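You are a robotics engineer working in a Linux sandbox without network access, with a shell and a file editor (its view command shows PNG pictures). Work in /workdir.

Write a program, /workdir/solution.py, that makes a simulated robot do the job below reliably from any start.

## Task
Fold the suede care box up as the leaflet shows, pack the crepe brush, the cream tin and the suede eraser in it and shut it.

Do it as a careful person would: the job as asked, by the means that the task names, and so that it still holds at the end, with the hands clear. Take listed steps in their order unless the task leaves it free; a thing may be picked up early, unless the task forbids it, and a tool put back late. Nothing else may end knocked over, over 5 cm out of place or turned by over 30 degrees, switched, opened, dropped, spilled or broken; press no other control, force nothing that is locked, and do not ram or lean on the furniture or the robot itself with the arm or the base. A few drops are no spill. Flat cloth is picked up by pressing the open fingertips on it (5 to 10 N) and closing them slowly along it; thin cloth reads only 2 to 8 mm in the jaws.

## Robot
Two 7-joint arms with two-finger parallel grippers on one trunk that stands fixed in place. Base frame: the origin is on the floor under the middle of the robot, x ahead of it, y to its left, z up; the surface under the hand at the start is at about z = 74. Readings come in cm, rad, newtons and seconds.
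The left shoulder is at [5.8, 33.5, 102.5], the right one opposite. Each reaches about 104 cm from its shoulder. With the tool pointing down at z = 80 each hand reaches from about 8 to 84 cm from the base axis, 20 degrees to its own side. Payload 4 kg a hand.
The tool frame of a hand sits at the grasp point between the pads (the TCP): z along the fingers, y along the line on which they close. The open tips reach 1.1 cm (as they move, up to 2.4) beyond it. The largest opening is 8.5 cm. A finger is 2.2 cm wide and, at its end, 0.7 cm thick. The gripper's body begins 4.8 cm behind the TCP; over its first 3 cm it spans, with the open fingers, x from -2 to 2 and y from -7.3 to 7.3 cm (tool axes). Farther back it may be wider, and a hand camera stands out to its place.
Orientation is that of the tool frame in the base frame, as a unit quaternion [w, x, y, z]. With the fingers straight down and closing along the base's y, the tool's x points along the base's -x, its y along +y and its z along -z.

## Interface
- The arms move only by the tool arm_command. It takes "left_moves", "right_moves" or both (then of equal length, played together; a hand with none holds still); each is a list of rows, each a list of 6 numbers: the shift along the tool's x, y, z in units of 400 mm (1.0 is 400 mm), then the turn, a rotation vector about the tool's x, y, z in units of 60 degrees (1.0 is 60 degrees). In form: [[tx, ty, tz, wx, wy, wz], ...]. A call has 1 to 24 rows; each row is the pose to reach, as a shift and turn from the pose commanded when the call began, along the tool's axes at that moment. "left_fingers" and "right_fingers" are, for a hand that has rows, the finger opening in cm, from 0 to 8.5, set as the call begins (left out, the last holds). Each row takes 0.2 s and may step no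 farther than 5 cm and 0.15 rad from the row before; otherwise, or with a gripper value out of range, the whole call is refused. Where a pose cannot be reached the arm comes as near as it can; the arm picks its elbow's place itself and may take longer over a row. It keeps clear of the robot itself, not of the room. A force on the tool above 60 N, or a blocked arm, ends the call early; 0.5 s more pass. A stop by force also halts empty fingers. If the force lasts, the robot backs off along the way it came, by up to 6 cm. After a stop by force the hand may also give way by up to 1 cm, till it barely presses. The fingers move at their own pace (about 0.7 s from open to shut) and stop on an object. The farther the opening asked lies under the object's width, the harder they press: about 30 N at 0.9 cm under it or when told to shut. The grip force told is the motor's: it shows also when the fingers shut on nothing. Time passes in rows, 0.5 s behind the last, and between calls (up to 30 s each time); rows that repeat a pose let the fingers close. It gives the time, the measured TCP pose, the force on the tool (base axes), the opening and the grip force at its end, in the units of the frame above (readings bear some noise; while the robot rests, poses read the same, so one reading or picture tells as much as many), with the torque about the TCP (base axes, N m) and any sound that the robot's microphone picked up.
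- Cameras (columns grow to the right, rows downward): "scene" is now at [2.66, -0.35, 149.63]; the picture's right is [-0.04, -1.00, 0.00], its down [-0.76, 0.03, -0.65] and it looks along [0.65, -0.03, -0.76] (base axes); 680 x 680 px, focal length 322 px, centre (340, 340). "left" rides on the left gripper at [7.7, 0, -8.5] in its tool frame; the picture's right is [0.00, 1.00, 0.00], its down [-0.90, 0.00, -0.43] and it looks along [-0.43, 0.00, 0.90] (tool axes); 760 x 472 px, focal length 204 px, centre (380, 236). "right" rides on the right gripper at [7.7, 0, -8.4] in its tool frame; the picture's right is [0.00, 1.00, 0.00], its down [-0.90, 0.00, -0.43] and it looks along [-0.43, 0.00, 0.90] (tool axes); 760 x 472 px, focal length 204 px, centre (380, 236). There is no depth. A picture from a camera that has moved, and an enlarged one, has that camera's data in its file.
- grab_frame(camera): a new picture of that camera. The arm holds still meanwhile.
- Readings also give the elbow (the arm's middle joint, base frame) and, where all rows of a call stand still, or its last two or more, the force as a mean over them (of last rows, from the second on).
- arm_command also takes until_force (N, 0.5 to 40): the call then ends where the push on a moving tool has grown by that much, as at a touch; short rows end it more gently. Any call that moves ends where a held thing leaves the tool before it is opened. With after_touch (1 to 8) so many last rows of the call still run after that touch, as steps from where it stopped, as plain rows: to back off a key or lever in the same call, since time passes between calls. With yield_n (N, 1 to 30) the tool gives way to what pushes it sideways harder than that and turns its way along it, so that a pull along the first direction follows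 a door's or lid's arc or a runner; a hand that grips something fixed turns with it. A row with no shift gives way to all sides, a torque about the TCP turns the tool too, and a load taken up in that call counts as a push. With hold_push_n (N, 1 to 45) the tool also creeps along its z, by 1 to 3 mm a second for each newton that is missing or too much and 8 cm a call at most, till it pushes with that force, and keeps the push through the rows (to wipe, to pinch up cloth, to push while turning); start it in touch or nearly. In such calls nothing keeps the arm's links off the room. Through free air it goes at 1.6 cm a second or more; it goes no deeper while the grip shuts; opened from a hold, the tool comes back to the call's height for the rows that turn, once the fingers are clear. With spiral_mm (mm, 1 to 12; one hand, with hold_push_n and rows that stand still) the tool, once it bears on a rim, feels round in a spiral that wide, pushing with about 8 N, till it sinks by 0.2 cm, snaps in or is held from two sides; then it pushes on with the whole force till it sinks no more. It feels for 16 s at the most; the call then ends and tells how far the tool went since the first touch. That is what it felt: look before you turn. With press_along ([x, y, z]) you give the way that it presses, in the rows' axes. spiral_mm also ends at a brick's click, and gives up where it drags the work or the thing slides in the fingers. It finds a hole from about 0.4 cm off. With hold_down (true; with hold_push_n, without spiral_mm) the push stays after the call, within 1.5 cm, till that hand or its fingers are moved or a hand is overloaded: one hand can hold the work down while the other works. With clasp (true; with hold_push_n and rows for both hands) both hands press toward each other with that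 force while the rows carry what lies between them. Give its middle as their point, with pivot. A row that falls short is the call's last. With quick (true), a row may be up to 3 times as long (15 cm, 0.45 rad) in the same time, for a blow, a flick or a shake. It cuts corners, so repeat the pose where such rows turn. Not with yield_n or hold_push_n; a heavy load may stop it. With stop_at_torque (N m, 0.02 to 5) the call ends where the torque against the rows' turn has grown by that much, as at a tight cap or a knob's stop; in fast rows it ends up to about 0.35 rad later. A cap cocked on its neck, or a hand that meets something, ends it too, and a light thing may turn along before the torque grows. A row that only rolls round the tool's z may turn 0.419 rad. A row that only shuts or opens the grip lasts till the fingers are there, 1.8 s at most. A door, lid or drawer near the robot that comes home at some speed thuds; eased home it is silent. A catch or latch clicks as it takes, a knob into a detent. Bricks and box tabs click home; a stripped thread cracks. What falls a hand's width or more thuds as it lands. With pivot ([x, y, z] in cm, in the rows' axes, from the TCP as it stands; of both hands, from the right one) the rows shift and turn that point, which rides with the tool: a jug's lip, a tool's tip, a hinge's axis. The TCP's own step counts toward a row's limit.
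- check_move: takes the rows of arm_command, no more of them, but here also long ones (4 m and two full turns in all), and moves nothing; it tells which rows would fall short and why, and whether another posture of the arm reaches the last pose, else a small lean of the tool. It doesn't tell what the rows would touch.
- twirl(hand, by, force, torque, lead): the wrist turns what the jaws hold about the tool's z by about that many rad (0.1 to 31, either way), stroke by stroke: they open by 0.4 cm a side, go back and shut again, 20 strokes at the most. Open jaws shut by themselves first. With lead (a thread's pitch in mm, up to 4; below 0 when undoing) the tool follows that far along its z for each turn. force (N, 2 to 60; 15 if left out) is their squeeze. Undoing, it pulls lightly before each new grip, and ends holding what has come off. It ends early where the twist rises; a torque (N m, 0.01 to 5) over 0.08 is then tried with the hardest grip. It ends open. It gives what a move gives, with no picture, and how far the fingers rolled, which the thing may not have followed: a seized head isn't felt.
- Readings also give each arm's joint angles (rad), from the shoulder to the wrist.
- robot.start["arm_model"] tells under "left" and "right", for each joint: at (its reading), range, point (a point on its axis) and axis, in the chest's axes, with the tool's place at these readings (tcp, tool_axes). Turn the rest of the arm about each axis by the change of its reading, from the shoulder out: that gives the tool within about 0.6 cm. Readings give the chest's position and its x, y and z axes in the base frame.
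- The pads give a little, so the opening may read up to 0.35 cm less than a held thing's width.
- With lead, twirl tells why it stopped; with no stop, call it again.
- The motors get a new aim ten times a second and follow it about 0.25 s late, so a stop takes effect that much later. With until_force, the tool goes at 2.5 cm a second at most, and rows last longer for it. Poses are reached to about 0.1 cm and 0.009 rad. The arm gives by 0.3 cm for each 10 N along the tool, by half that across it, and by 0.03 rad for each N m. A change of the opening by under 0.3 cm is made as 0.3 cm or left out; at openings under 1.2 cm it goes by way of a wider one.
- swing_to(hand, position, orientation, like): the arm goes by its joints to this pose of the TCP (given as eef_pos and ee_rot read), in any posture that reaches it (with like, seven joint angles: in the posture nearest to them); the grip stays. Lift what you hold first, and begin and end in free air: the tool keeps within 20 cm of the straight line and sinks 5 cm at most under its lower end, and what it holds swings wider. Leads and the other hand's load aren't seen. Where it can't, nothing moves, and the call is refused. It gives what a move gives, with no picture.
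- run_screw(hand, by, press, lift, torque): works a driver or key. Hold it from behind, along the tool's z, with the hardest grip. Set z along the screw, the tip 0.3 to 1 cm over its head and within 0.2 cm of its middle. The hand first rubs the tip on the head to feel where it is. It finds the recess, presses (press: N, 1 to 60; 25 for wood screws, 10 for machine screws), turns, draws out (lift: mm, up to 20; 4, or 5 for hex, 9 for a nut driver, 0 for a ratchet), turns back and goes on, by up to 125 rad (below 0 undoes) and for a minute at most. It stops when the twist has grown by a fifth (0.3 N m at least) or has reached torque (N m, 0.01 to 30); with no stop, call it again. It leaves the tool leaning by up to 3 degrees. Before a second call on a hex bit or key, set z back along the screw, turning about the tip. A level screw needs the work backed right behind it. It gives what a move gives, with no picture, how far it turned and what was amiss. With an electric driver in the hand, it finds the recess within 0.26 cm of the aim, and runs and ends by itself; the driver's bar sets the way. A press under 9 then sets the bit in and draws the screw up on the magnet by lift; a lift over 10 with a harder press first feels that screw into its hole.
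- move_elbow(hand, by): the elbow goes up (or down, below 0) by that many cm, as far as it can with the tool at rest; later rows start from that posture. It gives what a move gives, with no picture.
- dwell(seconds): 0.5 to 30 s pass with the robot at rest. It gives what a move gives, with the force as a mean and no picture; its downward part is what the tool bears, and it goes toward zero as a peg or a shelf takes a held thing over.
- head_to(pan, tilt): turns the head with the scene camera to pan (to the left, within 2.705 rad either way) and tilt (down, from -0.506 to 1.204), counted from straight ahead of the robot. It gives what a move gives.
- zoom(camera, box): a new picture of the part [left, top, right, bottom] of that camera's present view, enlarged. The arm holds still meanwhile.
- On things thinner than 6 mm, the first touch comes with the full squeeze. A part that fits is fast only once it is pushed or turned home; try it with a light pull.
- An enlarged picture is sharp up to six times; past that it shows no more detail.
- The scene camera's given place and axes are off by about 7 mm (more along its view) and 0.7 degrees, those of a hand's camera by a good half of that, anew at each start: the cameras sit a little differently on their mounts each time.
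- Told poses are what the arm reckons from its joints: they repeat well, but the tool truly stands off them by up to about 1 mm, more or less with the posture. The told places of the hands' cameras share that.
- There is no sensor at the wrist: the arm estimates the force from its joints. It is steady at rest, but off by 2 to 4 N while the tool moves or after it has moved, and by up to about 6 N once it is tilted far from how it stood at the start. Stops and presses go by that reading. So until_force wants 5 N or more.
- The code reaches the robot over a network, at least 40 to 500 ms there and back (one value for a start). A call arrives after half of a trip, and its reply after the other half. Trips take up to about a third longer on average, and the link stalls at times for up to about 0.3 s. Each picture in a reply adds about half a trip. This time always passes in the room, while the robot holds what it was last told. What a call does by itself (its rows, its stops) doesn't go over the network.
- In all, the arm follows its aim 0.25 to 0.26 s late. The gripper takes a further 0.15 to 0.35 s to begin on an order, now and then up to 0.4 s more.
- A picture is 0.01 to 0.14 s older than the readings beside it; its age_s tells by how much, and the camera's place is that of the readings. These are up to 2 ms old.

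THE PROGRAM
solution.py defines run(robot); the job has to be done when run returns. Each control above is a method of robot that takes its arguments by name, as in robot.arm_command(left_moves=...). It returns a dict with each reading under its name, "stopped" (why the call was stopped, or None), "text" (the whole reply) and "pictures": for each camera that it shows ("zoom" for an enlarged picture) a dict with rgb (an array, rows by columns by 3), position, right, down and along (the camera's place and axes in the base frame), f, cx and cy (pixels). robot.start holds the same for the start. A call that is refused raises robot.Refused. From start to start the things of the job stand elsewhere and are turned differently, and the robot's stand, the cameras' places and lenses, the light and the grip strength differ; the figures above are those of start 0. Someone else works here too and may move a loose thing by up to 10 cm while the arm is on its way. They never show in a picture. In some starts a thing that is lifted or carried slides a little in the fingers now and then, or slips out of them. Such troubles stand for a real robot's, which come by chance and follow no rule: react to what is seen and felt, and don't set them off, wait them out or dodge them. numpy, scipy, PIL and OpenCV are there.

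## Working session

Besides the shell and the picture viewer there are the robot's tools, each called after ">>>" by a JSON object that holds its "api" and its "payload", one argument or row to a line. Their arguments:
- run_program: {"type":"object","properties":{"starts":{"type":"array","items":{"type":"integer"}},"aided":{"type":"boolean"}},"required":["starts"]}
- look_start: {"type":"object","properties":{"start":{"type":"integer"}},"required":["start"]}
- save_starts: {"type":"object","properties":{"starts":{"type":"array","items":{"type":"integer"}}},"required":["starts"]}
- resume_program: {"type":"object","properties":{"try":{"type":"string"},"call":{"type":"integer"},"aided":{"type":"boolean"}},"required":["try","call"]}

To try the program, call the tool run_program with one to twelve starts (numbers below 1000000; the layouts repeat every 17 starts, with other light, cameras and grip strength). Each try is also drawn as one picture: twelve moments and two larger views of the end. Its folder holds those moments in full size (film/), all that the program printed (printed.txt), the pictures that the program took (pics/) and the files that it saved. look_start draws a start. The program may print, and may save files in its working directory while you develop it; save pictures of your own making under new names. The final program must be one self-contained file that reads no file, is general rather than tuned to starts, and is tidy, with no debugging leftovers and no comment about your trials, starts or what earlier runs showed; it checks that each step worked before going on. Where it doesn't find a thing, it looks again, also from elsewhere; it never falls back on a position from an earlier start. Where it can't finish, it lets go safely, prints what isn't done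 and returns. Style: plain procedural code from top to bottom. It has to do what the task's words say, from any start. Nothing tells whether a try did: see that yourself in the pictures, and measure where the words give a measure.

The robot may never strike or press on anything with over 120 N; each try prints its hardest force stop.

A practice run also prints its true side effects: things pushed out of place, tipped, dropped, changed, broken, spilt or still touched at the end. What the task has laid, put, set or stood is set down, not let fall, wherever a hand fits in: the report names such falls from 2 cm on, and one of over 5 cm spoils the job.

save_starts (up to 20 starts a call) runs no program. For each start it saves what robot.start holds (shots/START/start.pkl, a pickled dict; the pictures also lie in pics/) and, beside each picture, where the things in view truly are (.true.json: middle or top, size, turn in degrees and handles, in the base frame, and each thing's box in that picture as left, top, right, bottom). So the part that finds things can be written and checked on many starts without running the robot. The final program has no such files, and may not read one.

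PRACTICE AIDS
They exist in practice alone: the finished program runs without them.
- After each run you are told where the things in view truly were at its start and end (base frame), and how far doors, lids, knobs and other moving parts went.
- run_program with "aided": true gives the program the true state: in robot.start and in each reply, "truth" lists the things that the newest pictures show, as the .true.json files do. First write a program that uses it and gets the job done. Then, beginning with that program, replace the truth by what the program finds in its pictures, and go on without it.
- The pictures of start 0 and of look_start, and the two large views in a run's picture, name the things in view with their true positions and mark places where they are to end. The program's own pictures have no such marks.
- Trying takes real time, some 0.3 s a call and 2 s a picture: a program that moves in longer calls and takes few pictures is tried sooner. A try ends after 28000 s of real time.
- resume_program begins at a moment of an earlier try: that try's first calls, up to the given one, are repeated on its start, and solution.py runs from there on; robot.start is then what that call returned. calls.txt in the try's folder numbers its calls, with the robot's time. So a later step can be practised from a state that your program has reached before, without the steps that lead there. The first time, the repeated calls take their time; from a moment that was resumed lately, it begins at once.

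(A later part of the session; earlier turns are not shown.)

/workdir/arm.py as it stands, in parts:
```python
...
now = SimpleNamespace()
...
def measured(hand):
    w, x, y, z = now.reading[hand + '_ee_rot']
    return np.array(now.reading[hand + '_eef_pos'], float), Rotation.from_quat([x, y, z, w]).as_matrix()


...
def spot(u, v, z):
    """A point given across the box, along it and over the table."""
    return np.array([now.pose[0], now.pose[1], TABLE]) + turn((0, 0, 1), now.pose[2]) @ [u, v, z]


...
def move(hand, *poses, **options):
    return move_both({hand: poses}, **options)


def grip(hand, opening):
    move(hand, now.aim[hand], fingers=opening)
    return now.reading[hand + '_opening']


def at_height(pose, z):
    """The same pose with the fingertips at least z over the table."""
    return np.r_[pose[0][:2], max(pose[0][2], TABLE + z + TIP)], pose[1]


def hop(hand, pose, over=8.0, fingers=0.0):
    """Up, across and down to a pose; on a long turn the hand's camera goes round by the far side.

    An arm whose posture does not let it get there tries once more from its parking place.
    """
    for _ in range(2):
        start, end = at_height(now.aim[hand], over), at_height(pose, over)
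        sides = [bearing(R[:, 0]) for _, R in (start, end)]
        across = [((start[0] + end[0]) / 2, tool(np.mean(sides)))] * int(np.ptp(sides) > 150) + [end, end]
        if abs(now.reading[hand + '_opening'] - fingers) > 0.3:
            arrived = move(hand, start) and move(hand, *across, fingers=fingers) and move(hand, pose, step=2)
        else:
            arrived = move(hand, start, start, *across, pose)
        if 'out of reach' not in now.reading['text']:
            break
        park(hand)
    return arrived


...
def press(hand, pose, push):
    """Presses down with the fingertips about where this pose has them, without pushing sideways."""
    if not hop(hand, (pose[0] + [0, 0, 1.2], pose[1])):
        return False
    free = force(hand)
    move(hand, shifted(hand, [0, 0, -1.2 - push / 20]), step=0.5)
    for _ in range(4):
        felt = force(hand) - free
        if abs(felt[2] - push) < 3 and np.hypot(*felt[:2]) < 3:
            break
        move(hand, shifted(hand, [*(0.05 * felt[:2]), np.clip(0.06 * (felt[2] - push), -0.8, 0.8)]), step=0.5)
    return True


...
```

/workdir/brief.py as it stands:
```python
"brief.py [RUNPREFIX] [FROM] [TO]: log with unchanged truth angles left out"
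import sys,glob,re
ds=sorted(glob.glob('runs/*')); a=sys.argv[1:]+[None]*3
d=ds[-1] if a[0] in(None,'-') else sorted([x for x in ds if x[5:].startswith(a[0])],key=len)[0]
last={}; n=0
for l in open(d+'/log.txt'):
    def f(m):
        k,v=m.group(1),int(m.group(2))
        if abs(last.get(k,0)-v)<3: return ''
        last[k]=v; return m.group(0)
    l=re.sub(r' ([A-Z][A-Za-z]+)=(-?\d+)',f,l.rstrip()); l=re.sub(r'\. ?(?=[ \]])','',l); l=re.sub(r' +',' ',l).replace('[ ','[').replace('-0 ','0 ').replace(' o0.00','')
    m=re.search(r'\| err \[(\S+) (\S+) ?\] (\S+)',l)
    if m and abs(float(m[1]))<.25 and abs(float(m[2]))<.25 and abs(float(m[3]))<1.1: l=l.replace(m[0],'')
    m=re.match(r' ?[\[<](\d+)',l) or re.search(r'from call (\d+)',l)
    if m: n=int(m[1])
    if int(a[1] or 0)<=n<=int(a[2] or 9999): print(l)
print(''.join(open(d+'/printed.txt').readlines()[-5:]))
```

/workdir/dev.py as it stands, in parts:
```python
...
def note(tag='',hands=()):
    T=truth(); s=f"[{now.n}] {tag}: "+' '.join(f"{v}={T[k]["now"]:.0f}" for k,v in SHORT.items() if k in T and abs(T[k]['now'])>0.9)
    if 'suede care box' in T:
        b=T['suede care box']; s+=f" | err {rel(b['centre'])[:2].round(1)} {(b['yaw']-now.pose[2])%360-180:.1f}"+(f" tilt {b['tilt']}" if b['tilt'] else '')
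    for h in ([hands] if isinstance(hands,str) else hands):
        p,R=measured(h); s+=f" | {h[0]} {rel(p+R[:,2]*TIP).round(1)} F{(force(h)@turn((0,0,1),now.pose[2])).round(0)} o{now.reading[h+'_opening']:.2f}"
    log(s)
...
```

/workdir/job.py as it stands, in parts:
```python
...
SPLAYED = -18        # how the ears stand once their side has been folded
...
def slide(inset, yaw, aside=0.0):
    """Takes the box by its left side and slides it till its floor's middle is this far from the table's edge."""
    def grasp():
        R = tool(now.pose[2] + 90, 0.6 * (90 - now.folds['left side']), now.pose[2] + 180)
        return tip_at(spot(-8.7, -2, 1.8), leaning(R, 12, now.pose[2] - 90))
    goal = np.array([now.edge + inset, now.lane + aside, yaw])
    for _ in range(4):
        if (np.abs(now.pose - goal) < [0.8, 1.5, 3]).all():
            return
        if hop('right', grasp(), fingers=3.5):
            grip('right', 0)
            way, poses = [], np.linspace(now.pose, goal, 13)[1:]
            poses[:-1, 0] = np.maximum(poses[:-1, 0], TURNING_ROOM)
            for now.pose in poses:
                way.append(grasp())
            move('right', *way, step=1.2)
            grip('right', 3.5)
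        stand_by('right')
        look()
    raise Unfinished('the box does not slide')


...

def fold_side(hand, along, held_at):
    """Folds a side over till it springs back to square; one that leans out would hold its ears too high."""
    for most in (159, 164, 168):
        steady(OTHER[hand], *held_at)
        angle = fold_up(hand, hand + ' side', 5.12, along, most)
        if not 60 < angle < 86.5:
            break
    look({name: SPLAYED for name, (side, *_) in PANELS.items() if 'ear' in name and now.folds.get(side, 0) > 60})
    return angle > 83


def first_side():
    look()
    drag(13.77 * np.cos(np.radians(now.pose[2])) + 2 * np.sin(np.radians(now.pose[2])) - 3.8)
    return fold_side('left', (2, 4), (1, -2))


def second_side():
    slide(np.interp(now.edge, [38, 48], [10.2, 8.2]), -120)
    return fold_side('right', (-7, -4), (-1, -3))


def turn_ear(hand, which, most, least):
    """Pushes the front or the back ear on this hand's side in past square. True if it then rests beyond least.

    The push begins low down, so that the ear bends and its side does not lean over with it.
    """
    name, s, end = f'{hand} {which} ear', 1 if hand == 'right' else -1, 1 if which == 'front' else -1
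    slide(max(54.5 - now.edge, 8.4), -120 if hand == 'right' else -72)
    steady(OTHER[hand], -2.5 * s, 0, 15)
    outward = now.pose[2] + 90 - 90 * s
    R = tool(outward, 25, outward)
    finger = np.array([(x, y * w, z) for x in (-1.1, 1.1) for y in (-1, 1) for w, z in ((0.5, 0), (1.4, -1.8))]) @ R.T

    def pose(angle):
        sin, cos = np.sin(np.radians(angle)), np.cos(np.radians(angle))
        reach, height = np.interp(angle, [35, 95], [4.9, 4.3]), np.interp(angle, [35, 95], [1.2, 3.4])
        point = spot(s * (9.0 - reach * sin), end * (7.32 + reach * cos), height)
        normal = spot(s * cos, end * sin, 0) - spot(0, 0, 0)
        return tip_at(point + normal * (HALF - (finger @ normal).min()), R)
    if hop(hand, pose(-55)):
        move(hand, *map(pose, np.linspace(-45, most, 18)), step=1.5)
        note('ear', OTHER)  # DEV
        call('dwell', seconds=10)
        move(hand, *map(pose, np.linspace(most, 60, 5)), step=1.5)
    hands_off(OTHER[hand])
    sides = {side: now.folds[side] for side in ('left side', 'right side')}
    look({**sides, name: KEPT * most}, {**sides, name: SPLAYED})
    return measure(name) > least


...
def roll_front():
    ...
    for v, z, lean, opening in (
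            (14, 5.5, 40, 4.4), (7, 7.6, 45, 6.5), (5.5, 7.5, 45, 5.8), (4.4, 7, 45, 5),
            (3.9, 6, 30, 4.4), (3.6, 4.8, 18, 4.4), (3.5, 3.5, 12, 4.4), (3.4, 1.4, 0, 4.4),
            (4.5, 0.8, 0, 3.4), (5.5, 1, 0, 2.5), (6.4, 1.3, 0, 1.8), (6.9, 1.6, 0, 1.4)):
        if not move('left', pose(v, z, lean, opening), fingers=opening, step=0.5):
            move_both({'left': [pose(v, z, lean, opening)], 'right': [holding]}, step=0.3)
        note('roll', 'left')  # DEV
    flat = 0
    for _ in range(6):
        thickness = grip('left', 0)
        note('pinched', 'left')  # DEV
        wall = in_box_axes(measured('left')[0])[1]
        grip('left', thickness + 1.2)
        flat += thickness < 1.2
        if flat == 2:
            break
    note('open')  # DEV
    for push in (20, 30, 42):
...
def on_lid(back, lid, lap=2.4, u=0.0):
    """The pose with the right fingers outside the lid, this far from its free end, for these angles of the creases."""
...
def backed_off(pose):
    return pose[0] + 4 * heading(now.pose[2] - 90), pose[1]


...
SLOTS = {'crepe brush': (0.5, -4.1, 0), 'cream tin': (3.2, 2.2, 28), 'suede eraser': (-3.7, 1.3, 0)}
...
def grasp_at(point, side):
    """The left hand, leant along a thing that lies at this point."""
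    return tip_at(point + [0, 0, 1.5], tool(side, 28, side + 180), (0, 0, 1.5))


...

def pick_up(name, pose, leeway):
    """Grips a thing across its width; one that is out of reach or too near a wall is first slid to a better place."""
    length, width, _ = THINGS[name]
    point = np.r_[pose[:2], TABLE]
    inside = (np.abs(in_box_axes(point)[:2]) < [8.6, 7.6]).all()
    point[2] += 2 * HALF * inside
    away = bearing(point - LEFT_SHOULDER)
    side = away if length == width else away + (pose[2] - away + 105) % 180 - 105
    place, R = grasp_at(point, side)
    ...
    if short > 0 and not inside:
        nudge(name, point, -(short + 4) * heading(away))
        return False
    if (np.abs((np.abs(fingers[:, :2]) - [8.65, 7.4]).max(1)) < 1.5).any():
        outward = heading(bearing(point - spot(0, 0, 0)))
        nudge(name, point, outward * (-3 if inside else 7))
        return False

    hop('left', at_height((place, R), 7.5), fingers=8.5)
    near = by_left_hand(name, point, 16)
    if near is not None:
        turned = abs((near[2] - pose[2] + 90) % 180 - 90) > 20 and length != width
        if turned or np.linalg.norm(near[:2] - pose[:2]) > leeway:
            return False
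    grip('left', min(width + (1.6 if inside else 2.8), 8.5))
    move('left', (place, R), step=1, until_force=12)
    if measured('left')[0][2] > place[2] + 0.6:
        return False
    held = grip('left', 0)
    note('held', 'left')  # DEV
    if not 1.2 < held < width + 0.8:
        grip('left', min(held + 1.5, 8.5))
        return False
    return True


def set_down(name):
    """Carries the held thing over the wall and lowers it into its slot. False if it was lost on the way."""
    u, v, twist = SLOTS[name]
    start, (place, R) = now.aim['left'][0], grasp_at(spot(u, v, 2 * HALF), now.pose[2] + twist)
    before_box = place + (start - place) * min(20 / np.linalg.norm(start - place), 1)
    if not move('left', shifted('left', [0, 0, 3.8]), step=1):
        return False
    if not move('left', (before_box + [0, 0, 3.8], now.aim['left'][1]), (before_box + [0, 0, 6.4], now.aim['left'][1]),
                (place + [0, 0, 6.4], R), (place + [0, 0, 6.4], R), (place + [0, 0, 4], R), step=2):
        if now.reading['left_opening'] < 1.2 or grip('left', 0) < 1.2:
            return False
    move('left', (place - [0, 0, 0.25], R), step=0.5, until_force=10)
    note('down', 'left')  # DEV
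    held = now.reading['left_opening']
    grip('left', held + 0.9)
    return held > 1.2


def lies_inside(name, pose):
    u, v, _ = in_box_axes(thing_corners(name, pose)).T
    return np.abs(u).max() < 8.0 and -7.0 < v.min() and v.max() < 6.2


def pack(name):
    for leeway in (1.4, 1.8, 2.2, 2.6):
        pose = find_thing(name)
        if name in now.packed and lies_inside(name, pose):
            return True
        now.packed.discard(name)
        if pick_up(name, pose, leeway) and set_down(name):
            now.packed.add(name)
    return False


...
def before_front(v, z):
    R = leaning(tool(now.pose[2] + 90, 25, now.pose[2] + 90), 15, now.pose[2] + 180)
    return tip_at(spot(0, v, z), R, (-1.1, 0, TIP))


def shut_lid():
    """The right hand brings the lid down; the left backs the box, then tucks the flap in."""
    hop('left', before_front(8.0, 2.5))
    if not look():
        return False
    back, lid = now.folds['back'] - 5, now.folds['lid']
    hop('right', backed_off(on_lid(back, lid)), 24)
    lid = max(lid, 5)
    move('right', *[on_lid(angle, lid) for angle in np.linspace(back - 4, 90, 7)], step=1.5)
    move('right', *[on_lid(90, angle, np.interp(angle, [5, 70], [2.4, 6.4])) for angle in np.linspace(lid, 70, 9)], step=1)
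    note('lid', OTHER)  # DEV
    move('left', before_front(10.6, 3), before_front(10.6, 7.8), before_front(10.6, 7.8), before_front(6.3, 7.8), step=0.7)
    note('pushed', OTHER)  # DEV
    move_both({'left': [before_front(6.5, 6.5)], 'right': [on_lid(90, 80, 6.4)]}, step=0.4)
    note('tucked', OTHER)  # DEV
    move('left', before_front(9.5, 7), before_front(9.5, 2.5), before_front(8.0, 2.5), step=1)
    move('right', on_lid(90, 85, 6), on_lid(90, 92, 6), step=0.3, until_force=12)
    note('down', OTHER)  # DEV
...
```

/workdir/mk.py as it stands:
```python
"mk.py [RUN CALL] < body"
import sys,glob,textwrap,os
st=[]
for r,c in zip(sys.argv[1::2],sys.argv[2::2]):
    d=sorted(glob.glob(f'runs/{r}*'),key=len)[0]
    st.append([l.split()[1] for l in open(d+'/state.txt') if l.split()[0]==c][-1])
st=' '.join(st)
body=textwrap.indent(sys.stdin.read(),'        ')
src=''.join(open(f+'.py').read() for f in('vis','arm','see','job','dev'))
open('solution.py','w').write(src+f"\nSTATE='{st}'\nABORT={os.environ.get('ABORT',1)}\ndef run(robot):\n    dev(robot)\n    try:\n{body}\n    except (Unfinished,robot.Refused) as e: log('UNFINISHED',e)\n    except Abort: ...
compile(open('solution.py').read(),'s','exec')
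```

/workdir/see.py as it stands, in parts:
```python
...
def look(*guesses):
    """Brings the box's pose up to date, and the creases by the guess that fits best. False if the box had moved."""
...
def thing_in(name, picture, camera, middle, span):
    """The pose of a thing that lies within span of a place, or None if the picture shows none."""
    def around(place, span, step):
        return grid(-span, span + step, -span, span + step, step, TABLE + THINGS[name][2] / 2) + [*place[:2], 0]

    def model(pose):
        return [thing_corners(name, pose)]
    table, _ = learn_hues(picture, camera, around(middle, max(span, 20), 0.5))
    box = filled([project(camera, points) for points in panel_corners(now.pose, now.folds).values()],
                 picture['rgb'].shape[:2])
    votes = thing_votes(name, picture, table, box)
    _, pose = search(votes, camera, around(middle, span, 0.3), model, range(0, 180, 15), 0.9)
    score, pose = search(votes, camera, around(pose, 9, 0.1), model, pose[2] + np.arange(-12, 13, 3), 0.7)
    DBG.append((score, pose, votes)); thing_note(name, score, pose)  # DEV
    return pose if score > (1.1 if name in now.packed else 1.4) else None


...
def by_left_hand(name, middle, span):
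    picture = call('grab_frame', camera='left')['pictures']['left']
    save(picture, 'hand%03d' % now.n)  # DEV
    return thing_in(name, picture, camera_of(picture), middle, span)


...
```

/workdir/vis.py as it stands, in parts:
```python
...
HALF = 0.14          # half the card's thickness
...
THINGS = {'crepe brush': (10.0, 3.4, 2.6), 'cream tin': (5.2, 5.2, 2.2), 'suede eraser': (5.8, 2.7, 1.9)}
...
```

View /workdir/v/a.png

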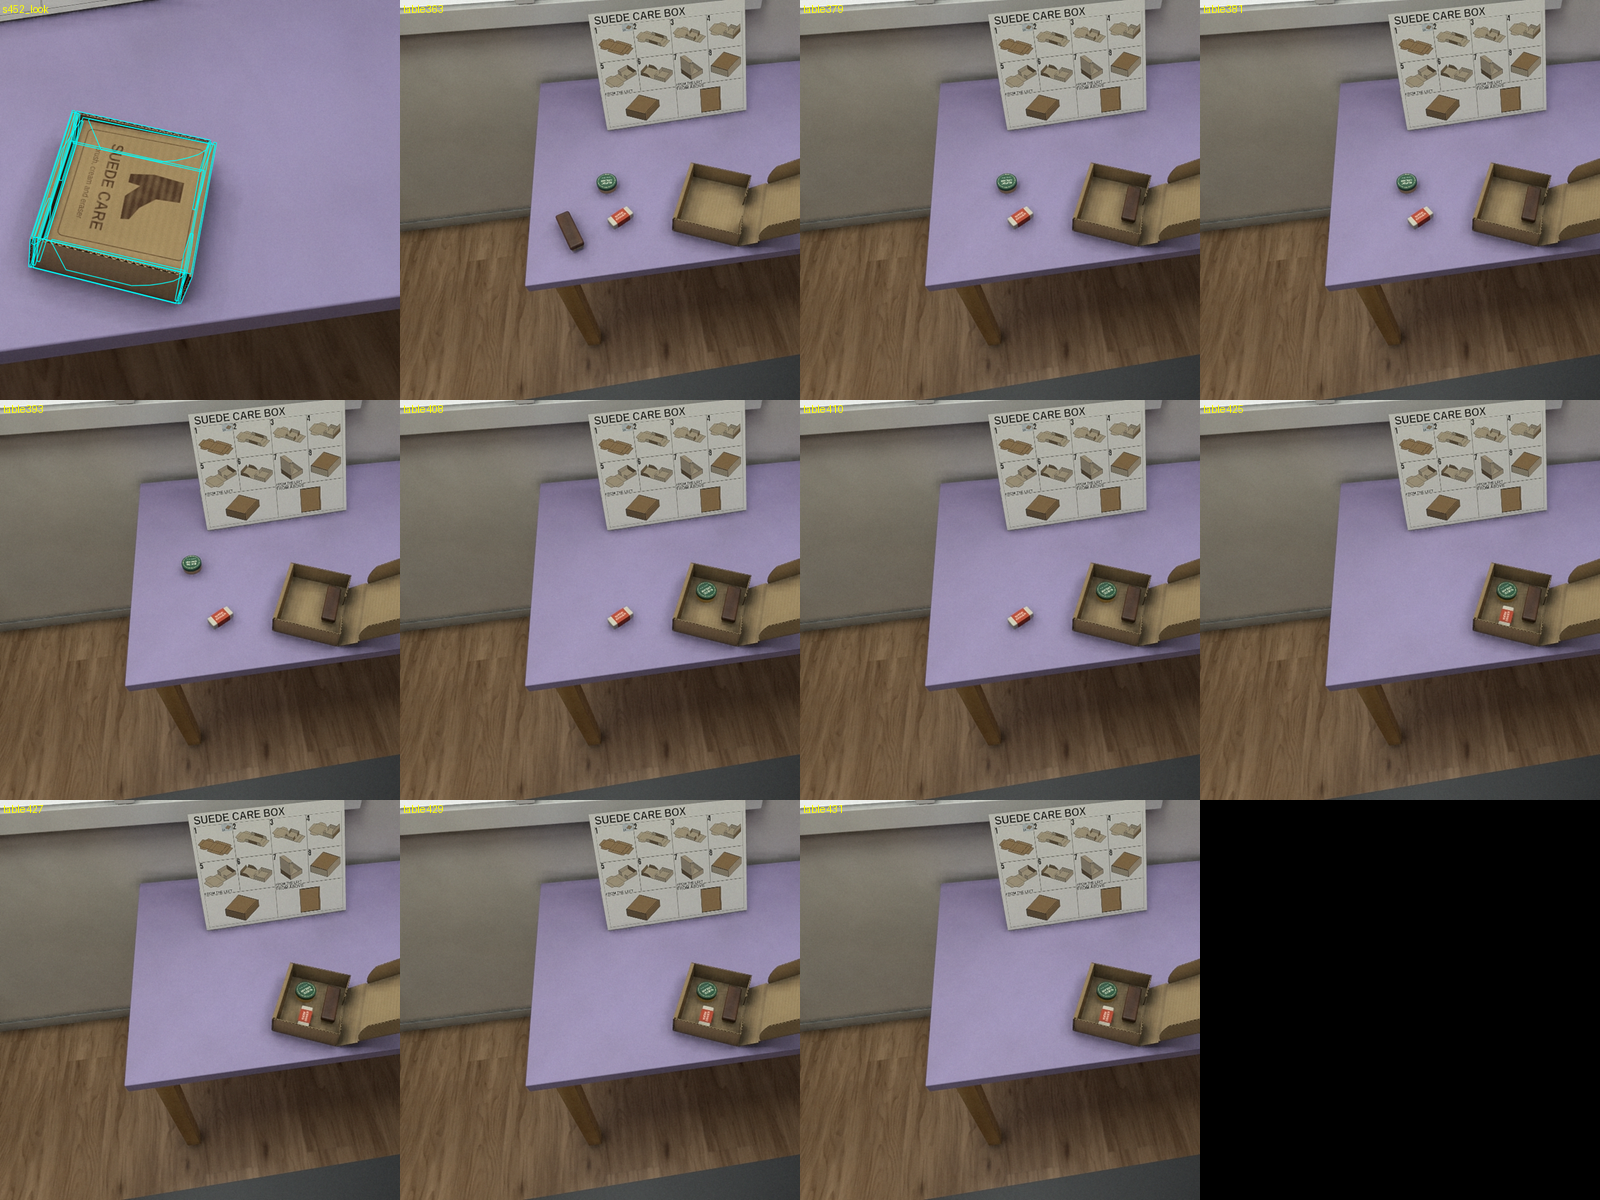

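```bash
cd /workdir && mkdir -p old/v4 && cp vis.py arm.py see.py job.py old/v4/ && python3 - <<'E'
s=open('arm.py').read()
s=s.replace("""fingers=fingers) and move(hand, pose, step=2)
        else:
            arrived = move(hand, start, start, *across, pose)
""","""fingers=fingers)
        else:
            arrived = move(hand, start, start, *across)
        if arrived and pose[0][2] < end[0][2]:
            arrived = move(hand, pose, step=1, until_force=15)
""")
s=s.replace('"""Up, across and down to a pose;','"""Up, across and gently down to a pose;')
open('arm.py','w').write(s)

s=open('see.py').read()
s=s.replace("    return pose if score > (1.1 if name in now.packed else 1.4) else None","    by_box = np.linalg.norm(pose[:2] - now.pose[:2]) < 14\n    return pose if score > (1.1 if by_box else 1.4) else None")
open('see.py','w').write(s)

s=open('job.py').read()
s=s.replace("if hop('right', grasp(), fingers=3.5):","if hop('right', grasp(), fingers=3.5) and look():")
s=s.replace("    for _ in range(4):\n        if (np.abs(now.pose - goal)","    for _ in range(6):\n        if (np.abs(now.pose - goal)")
s=s.replace("def fold_side(hand, along, held_at):","def fold_side(hand, along, held_at, most):")
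s=s.replace("    for most in (159, 164, 168):","    for more in (0, 1, 5):").replace("5.12, along, most)\n        if not 60 < angle < 86.5","5.12, along, most + more)\n        if not 60 < angle < 86")
s=s.replace("(2, 4), (1, -2))","(2, 4), (1, -2), 161)").replace("(-7, -4), (-1, -3))","(-7, -4), (-1, -3), 158)")
s=s.replace("if hop(hand, pose(-55)):\n        move(hand, *map(pose, np.linspace(-45, most, 18)), step=1.5)","behind = min(now.folds[name], SPLAYED) - 35\n    if hop(hand, pose(behind)):\n        move(hand, *map(pose, np.linspace(behind, most, 19)), step=1.5)")

a=s.index("    hop('left', at_height((place, R), 7.5), fingers=8.5)"); b=s.index("    held = grip('left', 0)")
s=s[:a]+'''    if not hop('left', at_height((place, R), 7.5), fingers=8.5) or has_moved(name, pose, leeway):
        return False
    grip('left', min(width + (1.6 if inside else 2.8), 8.5))
    move('left', (place, R), step=1, until_force=12)
    if measured('left')[0][2] > place[2] + 0.6 or has_moved(name, pose, leeway):
        return False
'''+s[b:]
s=s.replace('''def pick_up(''','''def has_moved(name, pose, leeway):
    """Whether the left hand's camera shows the thing away from this pose."""
    near = by_left_hand(name, pose, 16)
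    if near is None:
        return False
    turned = abs((near[2] - pose[2] + 90) % 180 - 90) > 14 * leeway and THINGS[name][0] != THINGS[name][1]
    return turned or np.linalg.norm(near[:2] - pose[:2]) > leeway


def pick_up(''')
a=s.index("def set_down"); b=s.index("def lies_inside")
s=s[:a]+'''def lower(place, R):
    """Lowers the held thing till it touches. False if that is well above its place."""
    move('left', (place - [0, 0, 0.25], R), step=0.5, until_force=10)
    note('down', 'left')  # DEV
    return measured('left')[0][2] < place[2] + 1.5


def carry(*poses):
    """Takes the held thing through these poses, gripping it anew if it slides. False if it is lost."""
    for pose in poses:
        if not move('left', pose, step=2) and not (grip('left', 0) > 1.2 and move('left', pose, step=1)):
            break
    return now.reading['left_opening'] > 1.2


def set_down(name):
    """Carries the held thing low over the table and the wall into its slot, or back if it won't go in there."""
    u, v, twist = SLOTS[name]
    (start, R0), (place, R) = now.aim['left'], grasp_at(spot(u, v, 2 * HALF), now.pose[2] + twist)
    before_box = place + (start - place) * min(20 / np.linalg.norm(start - place), 1)
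    low, high = np.array([[0, 0, 3.8], [0, 0, 6.4]])
    if not carry((start + low, R0), (before_box + low, R0), (before_box + high, R0), (place + high, R)):
        return False
    in_slot = lower(place, R)
    if not in_slot and carry((place + high, R), (start + high, R0)):
        lower(start, R0)
    held = now.reading['left_opening']
    grip('left', held + 0.9)
    return in_slot and held > 1.2


'''+s[b:]
s=s.replace("        if name in now.packed and lies_inside(name, pose):","        if (name in now.packed or leeway > 2.5) and lies_inside(name, pose):\n            now.packed.add(name)")
a=s.index("    hop('left', before_front(8.0, 2.5))"); b=s.index("    lid = max(lid, 5)")
s=s[:a]+'''    back, lid = now.folds['back'] - 5, now.folds['lid']
    ready = hop('left', before_front(8.0, 2.5)) and hop('right', backed_off(on_lid(back, lid)), 24)
    if not (look() and ready):
        return False
'''+s[b:]
open('job.py','w').write(s)
E
sed -n '/^def pack/,/^# ---/p' job.py; ABORT=0 python3 mk.py <<< 'steps()'
```

```text
def pack(name):
    for leeway in (1.4, 1.8, 2.2, 2.6):
        pose = find_thing(name)
        if (name in now.packed or leeway > 2.5) and lies_inside(name, pose):
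            now.packed.add(name)
            return True
        now.packed.discard(name)
        if pick_up(name, pose, leeway) and set_down(name):
            now.packed.add(name)
    return False


# ---------------------------------------------------------------- shutting
```

>>> {"api": "run_program", "payload": {
  "starts": [19,26,29,31,32,33]
}}

```text
start 19: the program ran to its end; ended at 1298 s after 486 calls; force stops 0; side effects: none; picture: runs/057_start19/film.png
truly, at the start (base frame, cm): suede care box middle [63.0, -13.7, 74.1], turned -178.0 degrees; crepe brush middle [66.3, 24.7, 75.3], turned -1.0 degrees; suede care box inside top [63.0, -13.8, 74.3], turned -178.0 degrees; cream tin middle [63.1, 11.5, 75.1], turned 102.0 degrees; suede eraser middle [53.3, 9.9, 74.9], turned 9.0 degrees; suede care box right side middle [51.8, -14.0, 74.1], turned to -0.0 degrees (shut 90.0, open 0.0); suede care box right front ear middle [51.5, -3.7, 74.1], turned to -0.0 degrees (shut 90.0, open 0.0); suede care box right back ear middle [52.1, -24.2, 74.1], turned to 0.0 degrees (shut 90.0, open 0.0); suede care box front wall middle [62.7, -3.4, 74.1], turned to -0.0 degrees (shut 90.0, open 0.0); suede care box wall top middle [62.6, -0.5, 74.1], turned to -0.0 degrees (shut 90.0, open 0.0); suede care box back wall middle [63.3, -23.9, 74.1], turned to -0.0 degrees (shut 90.0, open 0.0); suede care box inner wall middle [62.5, 2.3, 74.1], turned to -0.0 degrees (shut 90.0, open 0.0); suede care box right lid wing middle [53.4, -34.2, 74.1], turned to 0.0 degrees (shut 90.0, open 0.0); suede care box lid middle [63.6, -33.6, 74.1], turned to 0.0 degrees (shut 90.0, open 0.0); suede care box left side middle [74.2, -13.3, 74.1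], turned to -0.0 degrees (shut 90.0, open 0.0); suede care box left front ear middle [73.9, -3.1, 74.1], turned to -0.0 degrees (shut 90.0, open 0.0)
truly, at the end (base frame, cm): suede care box middle [56.4, -11.9, 74.1], turned 155.0 degrees; crepe brush middle [55.8, -16.4, 75.6], turned -25.0 degrees; suede care box inside top [56.3, -12.0, 74.3], turned 155.0 degrees; cream tin middle [60.4, -11.3, 75.4], turned 126.0 degrees; suede eraser middle [53.9, -9.7, 75.2], turned -24.0 degrees; suede care box back wall middle [53.1, -18.9, 76.7], turned to 87.9 degrees (shut 90.0, open 0.0)
truly, parts that move: suede care box right side turns from 90 (shut) to 0 (open) degrees: -0 at the start, -0 to 146.7 on the way, 90.6 at the end; suede care box right front ear turns from 90 (shut) to 0 (open) degrees: -0 at the start, -27.9 to 143.8 on the way, 89.6 at the end; suede care box right back ear turns from 90 (shut) to 0 (open) degrees: 0 at the start, -27.9 to 153.6 on the way, 90.9 at the end; suede care box front wall turns from 90 (shut) to 0 (open) degrees: -0 at the start, -0 to 90.9 on the way, 89.5 at the end; suede care box wall top turns from 90 (shut) to 0 (open) degrees: -0 at the start, -0 to 98.1 on the way, 93.1 at the end; suede care box back wall turns from 90 (shut) to 0 (open) degrees: -0 at the start, -0.7 to 90.5 on the way, 87.9 at the end; suede care box inner wall turns from 90 (shut) to 0 (open) degrees: -0 at the start, -0 to 109.8 on the way, 86.1 at the end; suede care box right lid wing turns from 90 (shut) to 0 (open) degrees: 0 at the start, 0 to 149.9 on the way, 89.6 at the end

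start 26: the program ran to its end; ended at 1310 s after 482 calls; force stops 0; side effects: none; picture: runs/057_start26/film.png
truly, at the start (base frame, cm): suede care box middle [61.3, -15.5, 74.1], turned -178.0 degrees; crepe brush middle [83.7, 2.4, 75.3], turned 105.0 degrees; suede care box inside top [61.3, -15.6, 74.3], turned -178.0 degrees; cream tin middle [69.4, 25.9, 75.1], turned 131.0 degrees; suede eraser middle [53.1, 18.9, 74.9], turned -159.0 degrees; suede care box inner wall middle [60.8, 0.5, 74.1], turned to -0.0 degrees (shut 90.0, open 0.0); suede care box wall top middle [60.9, -2.4, 74.1], turned to -0.0 degrees (shut 90.0, open 0.0); suede care box right side middle [50.1, -15.8, 74.1], turned to -0.0 degrees (shut 90.0, open 0.0); suede care box right front ear middle [49.8, -5.6, 74.1], turned to -0.0 degrees (shut 90.0, open 0.0); suede care box right back ear middle [50.5, -26.0, 74.1], turned to 0.0 degrees (shut 90.0, open 0.0); suede care box front wall middle [61.0, -5.3, 74.1], turned to -0.0 degrees (shut 90.0, open 0.0); suede care box back wall middle [61.7, -25.7, 74.1], turned to -0.0 degrees (shut 90.0, open 0.0); suede care box right lid wing middle [51.8, -36.0, 74.1], turned to 0.0 degrees (shut 90.0, open 0.0); suede care box left front ear middle [72.2, -4.9, 74.1], turned to -0.0 degrees (shut 90.0, open 0.0); suede care box lid middle [62.0, -35.4, 74.1], turned to 0.0 degrees (shut 90.0, open 0.0); suede care box left side middle [72.5, -15.1, 74.1], turned to -0.0 degrees (shut 90.0, open 0.0)
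truly, at the end (base frame, cm): suede care box middle [56.6, -14.7, 74.1], turned 155.0 degrees; suede eraser middle [53.9, -12.4, 75.2], turned 155.0 degrees; suede care box back wall middle [53.3, -21.7, 76.7], turned to 88.0 degrees (shut 90.0, open 0.0); suede care box right back ear middle [48.3, -18.9, 76.7], turned to 90.8 degrees (shut 90.0, open 0.0)
truly, parts that move: suede care box inner wall turns from 90 (shut) to 0 (open) degrees: -0 at the start, -0 to 100.4 on the way, 98.1 at the end; suede care box wall top turns from 90 (shut) to 0 (open) degrees: -0 at the start, -0 to 98.4 on the way, 81 at the end; suede care box right side turns from 90 (shut) to 0 (open) degrees: -0 at the start, -0 to 145 on the way, 90.6 at the end; suede care box right front ear turns from 90 (shut) to 0 (open) degrees: -0 at the start, -24.8 to 143.7 on the way, 89.6 at the end; suede care box right back ear turns from 90 (shut) to 0 (open) degrees: 0 at the start, -24.8 to 153.2 on the way, 90.8 at the end; suede care box front wall turns from 90 (shut) to 0 (open) degrees: -0 at the start, -0 to 90.8 on the way, 89.5 at the end; suede care box back wall turns from 90 (shut) to 0 (open) degrees: -0 at the start, -0.3 to 90.5 on the way, 88 at the end; suede care box right lid wing turns from 90 (shut) to 0 (open) degrees: 0 at the start, 0 to 147.8 on the way, 88.4 at the end

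start 29: the program ran to its end; ended at 1380 s after 533 calls; force stops 0; side effects: care tin is still touched; picture: runs/057_start29/film.png
truly, at the start (base frame, cm): suede care box middle [64.5, 4.1, 74.1], turned 179.0 degrees; crepe brush middle [79.9, 33.8, 75.3], turned 84.0 degrees; suede care box inside top [64.5, 3.9, 74.3], turned 179.0 degrees; cream tin middle [71.2, 30.6, 75.1], turned 43.0 degrees; suede eraser middle [62.8, 28.5, 74.9], turned -54.0 degrees; suede care box inner wall middle [64.9, 20.1, 74.1], turned to -0.0 degrees (shut 90.0, open 0.0); suede care box right front ear middle [53.5, 14.6, 74.1], turned to -0.0 degrees (shut 90.0, open 0.0); suede care box wall top middle [64.8, 17.2, 74.1], turned to -0.0 degrees (shut 90.0, open 0.0); suede care box front wall middle [64.7, 14.3, 74.1], turned to -0.0 degrees (shut 90.0, open 0.0); suede care box right back ear middle [53.1, -5.8, 74.1], turned to 0.0 degrees (shut 90.0, open 0.0); suede care box right side middle [53.3, 4.4, 74.1], turned to -0.0 degrees (shut 90.0, open 0.0); suede care box right lid wing middle [53.9, -15.9, 74.1], turned to 0.0 degrees (shut 90.0, open 0.0); suede care box left front ear middle [75.9, 14.1, 74.1], turned to -0.0 degrees (shut 90.0, open 0.0); suede care box back wall middle [64.3, -6.1, 74.1], turned to -0.0 degrees (shut 90.0, open 0.0); suede care box lid middle [64.0, -15.8, 74.1], turned to 0.0 degrees (shut 90.0, open 0.0)
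truly, at the end (base frame, cm): suede care box middle [61.7, -10.9, 74.1], turned 155.0 degrees; crepe brush middle [68.7, 33.9, 75.3], turned 120.0 degrees; suede care box inside top [61.6, -11.1, 74.3], turned 155.0 degrees; cream tin middle [66.6, 28.9, 75.1], turned 41.0 degrees; suede eraser middle [62.4, 28.2, 74.9], turned -58.0 degrees; suede care box lid flap middle [52.9, -29.9, 89.6], turned to 66.9 degrees (shut 90.0, open 0.0); suede care box right lid wing middle [47.8, -21.4, 84.3], turned to 88.7 degrees (shut 90.0, open 0.0); suede care box lid middle [54.8, -25.9, 82.6], turned to 0.4 degrees (shut 90.0, open 0.0); suede care box front wall middle [64.9, -3.9, 76.7], turned to 89.5 degrees (shut 90.0, open 0.0); suede care box wall top middle [64.8, -4.2, 79.3], turned to 81.4 degrees (shut 90.0, open 0.0); suede care box inner wall middle [64.6, -4.6, 76.8], turned to 97.7 degrees (shut 90.0, open 0.0); suede care box left lid wing middle [62.7, -28.3, 84.3], turned to 88.8 degrees (shut 90.0, open 0.0); pincushion middle [64.0, -71.0, 75.5], turned -90.0 degrees; suede care box right side middle [53.8, -7.3, 76.7], turned to 90.0 degrees (shut 90.0, open 0.0)
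truly, parts that move: suede care box inner wall turns from 90 (shut) to 0 (open) degrees: -0 at the start, -0 to 106.8 on the way, 97.7 at the end; suede care box right front ear turns from 90 (shut) to 0 (open) degrees: -0 at the start, -27.1 to 140.7 on the way, 89.6 at the end; suede care box wall top turns from 90 (shut) to 0 (open) degrees: -0 at the start, -0 to 98 on the way, 81.4 at the end; suede care box front wall turns from 90 (shut) to 0 (open) degrees: -0 at the start, -0 to 91.1 on the way, 89.5 at the end; suede care box right back ear turns from 90 (shut) to 0 (open) degrees: 0 at the start, -27 to 150.5 on the way, 89.5 at the end; suede care box right side turns from 90 (shut) to 0 (open) degrees: -0 at the start, -0 to 145.9 on the way, 90 at the end; suede care box right lid wing turns from 90 (shut) to 0 (open) degrees: 0 at the start, 0 to 148.5 on the way, 88.7 at the end; suede care box left front ear turns from 90 (shut) to 0 (open) degrees: -0 at the start, -27.9 to 141.6 on the way, 89.6 at the end

start 31: the program ran to its end; ended at 1390 s after 473 calls; force stops 0; side effects: none; picture: runs/057_start31/film.png
truly, at the start (base frame, cm): suede care box middle [65.0, -18.1, 74.1], turned 148.0 degrees; crepe brush middle [71.6, 14.4, 75.3], turned -38.0 degrees; suede care box inside top [64.9, -18.3, 74.3], turned 148.0 degrees; cream tin middle [81.4, 21.9, 75.1], turned 7.0 degrees; suede eraser middle [53.3, 25.4, 74.9], turned 104.0 degrees; suede care box right back ear middle [50.1, -20.9, 74.1], turned to 0.0 degrees (shut 90.0, open 0.0); suede care box right side middle [55.4, -12.2, 74.1], turned to -0.0 degrees (shut 90.0, open 0.0); suede care box back wall middle [59.6, -26.8, 74.1], turned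 to -0.0 degrees (shut 90.0, open 0.0); suede care box right lid wing middle [45.7, -30.0, 74.1], turned to 0.0 degrees (shut 90.0, open 0.0); suede care box right front ear middle [60.9, -3.5, 74.1], turned to -0.0 degrees (shut 90.0, open 0.0); suede care box lid middle [54.5, -35.1, 74.1], turned to 0.0 degrees (shut 90.0, open 0.0); suede care box front wall middle [70.4, -9.4, 74.1], turned to -0.0 degrees (shut 90.0, open 0.0); suede care box wall top middle [71.9, -7.0, 74.1], turned to -0.0 degrees (shut 90.0, open 0.0); suede care box left back ear middle [69.1, -32.7, 74.1], turned to 0.0 degrees (shut 90.0, open 0.0); suede care box left side middle [74.5, -24.0, 74.1], turned to -0.0 degrees (shut 90.0, open 0.0); suede care box inner wall middle [73.4, -4.6, 74.1], turned to -0.0 degrees (shut 90.0, open 0.0)
truly, at the end (base frame, cm): suede care box middle [56.3, -11.1, 74.1], turned 156.0 degrees; suede eraser middle [53.3, -8.5, 75.2], turned 156.0 degrees
truly, parts that move: suede care box right back ear turns from 90 (shut) to 0 (open) degrees: 0 at the start, -39.1 to 155 on the way, 91.5 at the end; suede care box right side turns from 90 (shut) to 0 (open) degrees: -0 at the start, -0 to 149.3 on the way, 90.9 at the end; suede care box back wall turns from 90 (shut) to 0 (open) degrees: -0 at the start, -0.3 to 90.5 on the way, 87.8 at the end; suede care box right lid wing turns from 90 (shut) to 0 (open) degrees: 0 at the start, 0 to 153 on the way, 91.5 at the end; suede care box right front ear turns from 90 (shut) to 0 (open) degrees: -0 at the start, -39.1 to 143.2 on the way, 89.6 at the end; suede care box lid turns from 90 (shut) to 0 (open) degrees: 0 at the start, -0.9 to 93.8 on the way, 93.8 at the end; suede care box front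 wall turns from 90 (shut) to 0 (open) degrees: -0 at the start, -0 to 90.5 on the way, 89.5 at the end; suede care box wall top turns from 90 (shut) to 0 (open) degrees: -0 at the start, -0 to 97.9 on the way, 91.6 at the end

start 32: the program ran to its end; ended at 1445 s after 492 calls; force stops 0; side effects: none; picture: runs/057_start32/film.png
truly, at the start (base frame, cm): suede care box middle [64.7, -24.4, 74.1], turned 175.0 degrees; crepe brush middle [89.2, 15.2, 75.3], turned -110.0 degrees; suede care box inside top [64.7, -24.5, 74.3], turned 175.0 degrees; cream tin middle [65.9, -0.6, 75.1], turned 88.0 degrees; suede eraser middle [60.2, 8.4, 74.9], turned -31.0 degrees; suede care box right side middle [53.5, -23.4, 74.1], turned to -0.0 degrees (shut 90.0, open 0.0); suede care box right back ear middle [52.6, -33.5, 74.1], turned to 0.0 degrees (shut 90.0, open 0.0); suede care box right front ear middle [54.4, -13.2, 74.1], turned to -0.0 degrees (shut 90.0, open 0.0); suede care box back wall middle [63.8, -34.6, 74.1], turned to -0.0 degrees (shut 90.0, open 0.0); suede care box right lid wing middle [52.8, -43.6, 74.1], turned to 0.0 degrees (shut 90.0, open 0.0); suede care box front wall middle [65.6, -14.2, 74.1], turned to -0.0 degrees (shut 90.0, open 0.0); suede care box wall top middle [65.9, -11.3, 74.1], turned to -0.0 degrees (shut 90.0, open 0.0); suede care box lid middle [62.9, -44.2, 74.1], turned to 0.0 degrees (shut 90.0, open 0.0); suede care box inner wall middle [66.1, -8.5, 74.1], turned to -0.0 degrees (shut 90.0, open 0.0); suede care box left side middle [75.9, -25.4, 74.1], turned to -0.0 degrees (shut 90.0, open 0.0); suede care box left back ear middle [74.9, -35.5, 74.1], turned to 0.0 degrees (shut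 90.0, open 0.0)
truly, at the end (base frame, cm): suede care box middle [56.4, -18.4, 74.1], turned 155.0 degrees; suede care box inside top [56.3, -18.6, 74.3], turned 155.0 degrees; suede eraser middle [53.6, -16.0, 75.2], turned -25.0 degrees; suede care box right back ear middle [48.1, -22.7, 76.7], turned to 90.4 degrees (shut 90.0, open 0.0); suede care box back wall middle [53.2, -25.5, 76.7], turned to 88.0 degrees (shut 90.0, open 0.0); suede care box lid middle [56.1, -19.0, 78.9], turned to 94.7 degrees (shut 90.0, open 0.0)
truly, parts that move: suede care box right side turns from 90 (shut) to 0 (open) degrees: -0 at the start, -0 to 146.7 on the way, 90.4 at the end; suede care box right back ear turns from 90 (shut) to 0 (open) degrees: 0 at the start, -27.9 to 153.2 on the way, 90.4 at the end; suede care box right front ear turns from 90 (shut) to 0 (open) degrees: -0 at the start, -27.9 to 141.3 on the way, 89.6 at the end; suede care box back wall turns from 90 (shut) to 0 (open) degrees: -0 at the start, -0.2 to 90.5 on the way, 88 at the end; suede care box right lid wing turns from 90 (shut) to 0 (open) degrees: 0 at the start, 0 to 149.6 on the way, 89.4 at the end; suede care box front wall turns from 90 (shut) to 0 (open) degrees: -0 at the start, -0 to 90.7 on the way, 89.4 at the end; suede care box wall top turns from 90 (shut) to 0 (open) degrees: -0 at the start, -0 to 98.3 on the way, 91.3 at the end; suede care box lid turns from 90 (shut) to 0 (open) degrees: 0 at the start, -0.8 to 94.7 on the way, 94.7 at the end

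start 33: the program ran to its end; ended at 1290 s after 471 calls; force stops 0; side effects: none; picture: runs/057_start33/film.png
truly, at the start (base frame, cm): suede care box middle [65.9, -22.8, 74.1], turned -159.0 degrees; crepe brush middle [72.9, 4.4, 75.3], turned 167.0 degrees; suede care box inside top [65.9, -23.0, 74.3], turned -159.0 degrees; cream tin middle [66.6, 17.1, 75.1], turned 53.0 degrees; suede eraser middle [57.5, 9.9, 74.9], turned 78.0 degrees; suede care box right side middle [55.4, -26.9, 74.1], turned to -0.0 degrees (shut 90.0, open 0.0); suede care box right back ear middle [59.1, -36.4, 74.1], turned to 0.0 degrees (shut 90.0, open 0.0); suede care box right front ear middle [51.7, -17.3, 74.1], turned to -0.0 degrees (shut 90.0, open 0.0); suede care box back wall middle [69.6, -32.4, 74.1], turned to -0.0 degrees (shut 90.0, open 0.0); suede care box front wall middle [62.2, -13.3, 74.1], turned to -0.0 degrees (shut 90.0, open 0.0); suede care box wall top middle [61.1, -10.6, 74.1], turned to -0.0 degrees (shut 90.0, open 0.0); suede care box right lid wing middle [63.8, -45.4, 74.1], turned to 0.0 degrees (shut 90.0, open 0.0); suede care box inner wall middle [60.1, -8.0, 74.1], turned to -0.0 degrees (shut 90.0, open 0.0); suede care box lid middle [73.1, -41.4, 74.1], turned to 0.0 degrees (shut 90.0, open 0.0); suede care box left side middle [76.3, -18.8, 74.1], turned to -0.0 degrees (shut 90.0, open 0.0); suede care box left back ear middle [80.0, -28.2, 74.1], turned to 0.0 degrees (shut 90.0, open 0.0)
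truly, at the end (base frame, cm): suede care box middle [61.8, -14.0, 74.1], turned 155.0 degrees; suede eraser middle [59.1, -11.2, 75.2], turned 155.0 degrees
truly, parts that move: suede care box right side turns from 90 (shut) to 0 (open) degrees: -0 at the start, -0 to 146.6 on the way, 90.4 at the end; suede care box right back ear turns from 90 (shut) to 0 (open) degrees: 0 at the start, -27.9 to 156.1 on the way, 92.3 at the end; suede care box right front ear turns from 90 (shut) to 0 (open) degrees: -0 at the start, -27.9 to 140.7 on the way, 89.6 at the end; suede care box back wall turns from 90 (shut) to 0 (open) degrees: -0 at the start, -1.5 to 90.6 on the way, 87.8 at the end; suede care box front wall turns from 90 (shut) to 0 (open) degrees: -0 at the start, -0 to 90.8 on the way, 89.4 at the end; suede care box wall top turns from 90 (shut) to 0 (open) degrees: -0 at the start, -0 to 98.2 on the way, 89.3 at the end; suede care box right lid wing turns from 90 (shut) to 0 (open) degrees: 0 at the start, 0 to 144.8 on the way, 88.1 at the end; suede care box inner wall turns from 90 (shut) to 0 (open) degrees: -0 at the start, -0 to 109.9 on the way, 89.9 at the end
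```

```bash
cd /workdir; python3 odd.py 057_start{19,26,29,31,32,33} | cut -c1-130
```

```text
===== runs/057_start19
## 7 fold the front wall up (from call 158)
[186] folded: | l [-1.8 4.5 5.9] F[0 5 13] | r [3.5 -2.7 0.8] F[-1 1 28]
## 19 shut the lid (from call 461)
 <464> stopped in row 6 (left hand): the force on the tool changed by as much as was asked; the commanded pose now lies on the row
## 19 shut the lid (from call 465) RETRY
ALL DONE
===== runs/057_start26
## 15 pack the crepe brush (from call 378)
[388] nudged: | l [8.9 26.3 3.1] F[4 0 6]
## 19 shut the lid (from call 457)
 <460> stopped in row 6 (left hand): the force on the tool changed by as much as was asked; the commanded pose now lies on the row
## 19 shut the lid (from call 461) RETRY
ALL DONE
===== runs/057_start29
## 1 fold the first side up (from call 16)
[26] look 1.00 d[0.8 2.6 2.4] :
## 15 pack the crepe brush (from call 374)
[382] nudged: | l [-12 43.5 2.9] F[3 3 6]
 <393> stopped in row 8 (left hand): the force on the tool changed by as much as was asked; the commanded pose now lies on the row
 <403> stopped in row 8 (left hand): the force on the tool changed by as much as was asked; the commanded pose now lies on the row
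 <413> stopped in row 8 (left hand): the force on the tool changed by as much as was asked; the commanded pose now lies on the row
## 15 pack the crepe brush (from call 413) RETRY
 <423> stopped in row 8 (left hand): the force on the tool changed by as much as was asked; the commanded pose now lies on the row
 <433> stopped in row 8 (left hand): the force on the tool changed by as much as was asked; the commanded pose now lies on the row
 <443> stopped in row 8 (left hand): the force on the tool changed by as much as was asked; the commanded pose now lies on the row
 <453> stopped in row 8 (left hand): the force on the tool changed by as much as was asked; the commanded pose now lies on the row
## 15 pack the crepe brush (from call 453) RETRY RETRY
 <473> stopped in row 8 (left hand): the force on the tool changed by as much as was asked; the commanded pose now lies on the row
 <483> stopped in row 8 (left hand): the force on the tool changed by as much as was asked; the commanded pose now lies on the row
 <493> stopped in row 8 (left hand): the force on the tool changed by as much as was asked; the commanded pose now lies on the row
## 15 pack the crepe brush (from call 493) RETRY RETRY RETRY
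 <503> stopped in row 8 (left hand): the force on the tool changed by as much as was asked; the commanded pose now lies on the row
 <513> stopped in row 8 (left hand): the force on the tool changed by as much as was asked; the commanded pose now lies on the row
 <523> stopped in row 8 (left hand): the force on the tool changed by as much as was asked; the commanded pose now lies on the row
GAVE UP
===== runs/057_start31
## 1 fold the first side up (from call 16)
[26] look 1.00 d[1.5 -0.3 2.6] :
## 19 shut the lid (from call 451)
ALL DONE
===== runs/057_start32
## 15 pack the crepe brush (from call 392)
[401] nudged: | l [-5.5 39.4 3.2] F[1 -1 5]
## 19 shut the lid (from call 470)
ALL DONE
===== runs/057_start33
## 19 shut the lid (from call 449)
ALL DONE
```

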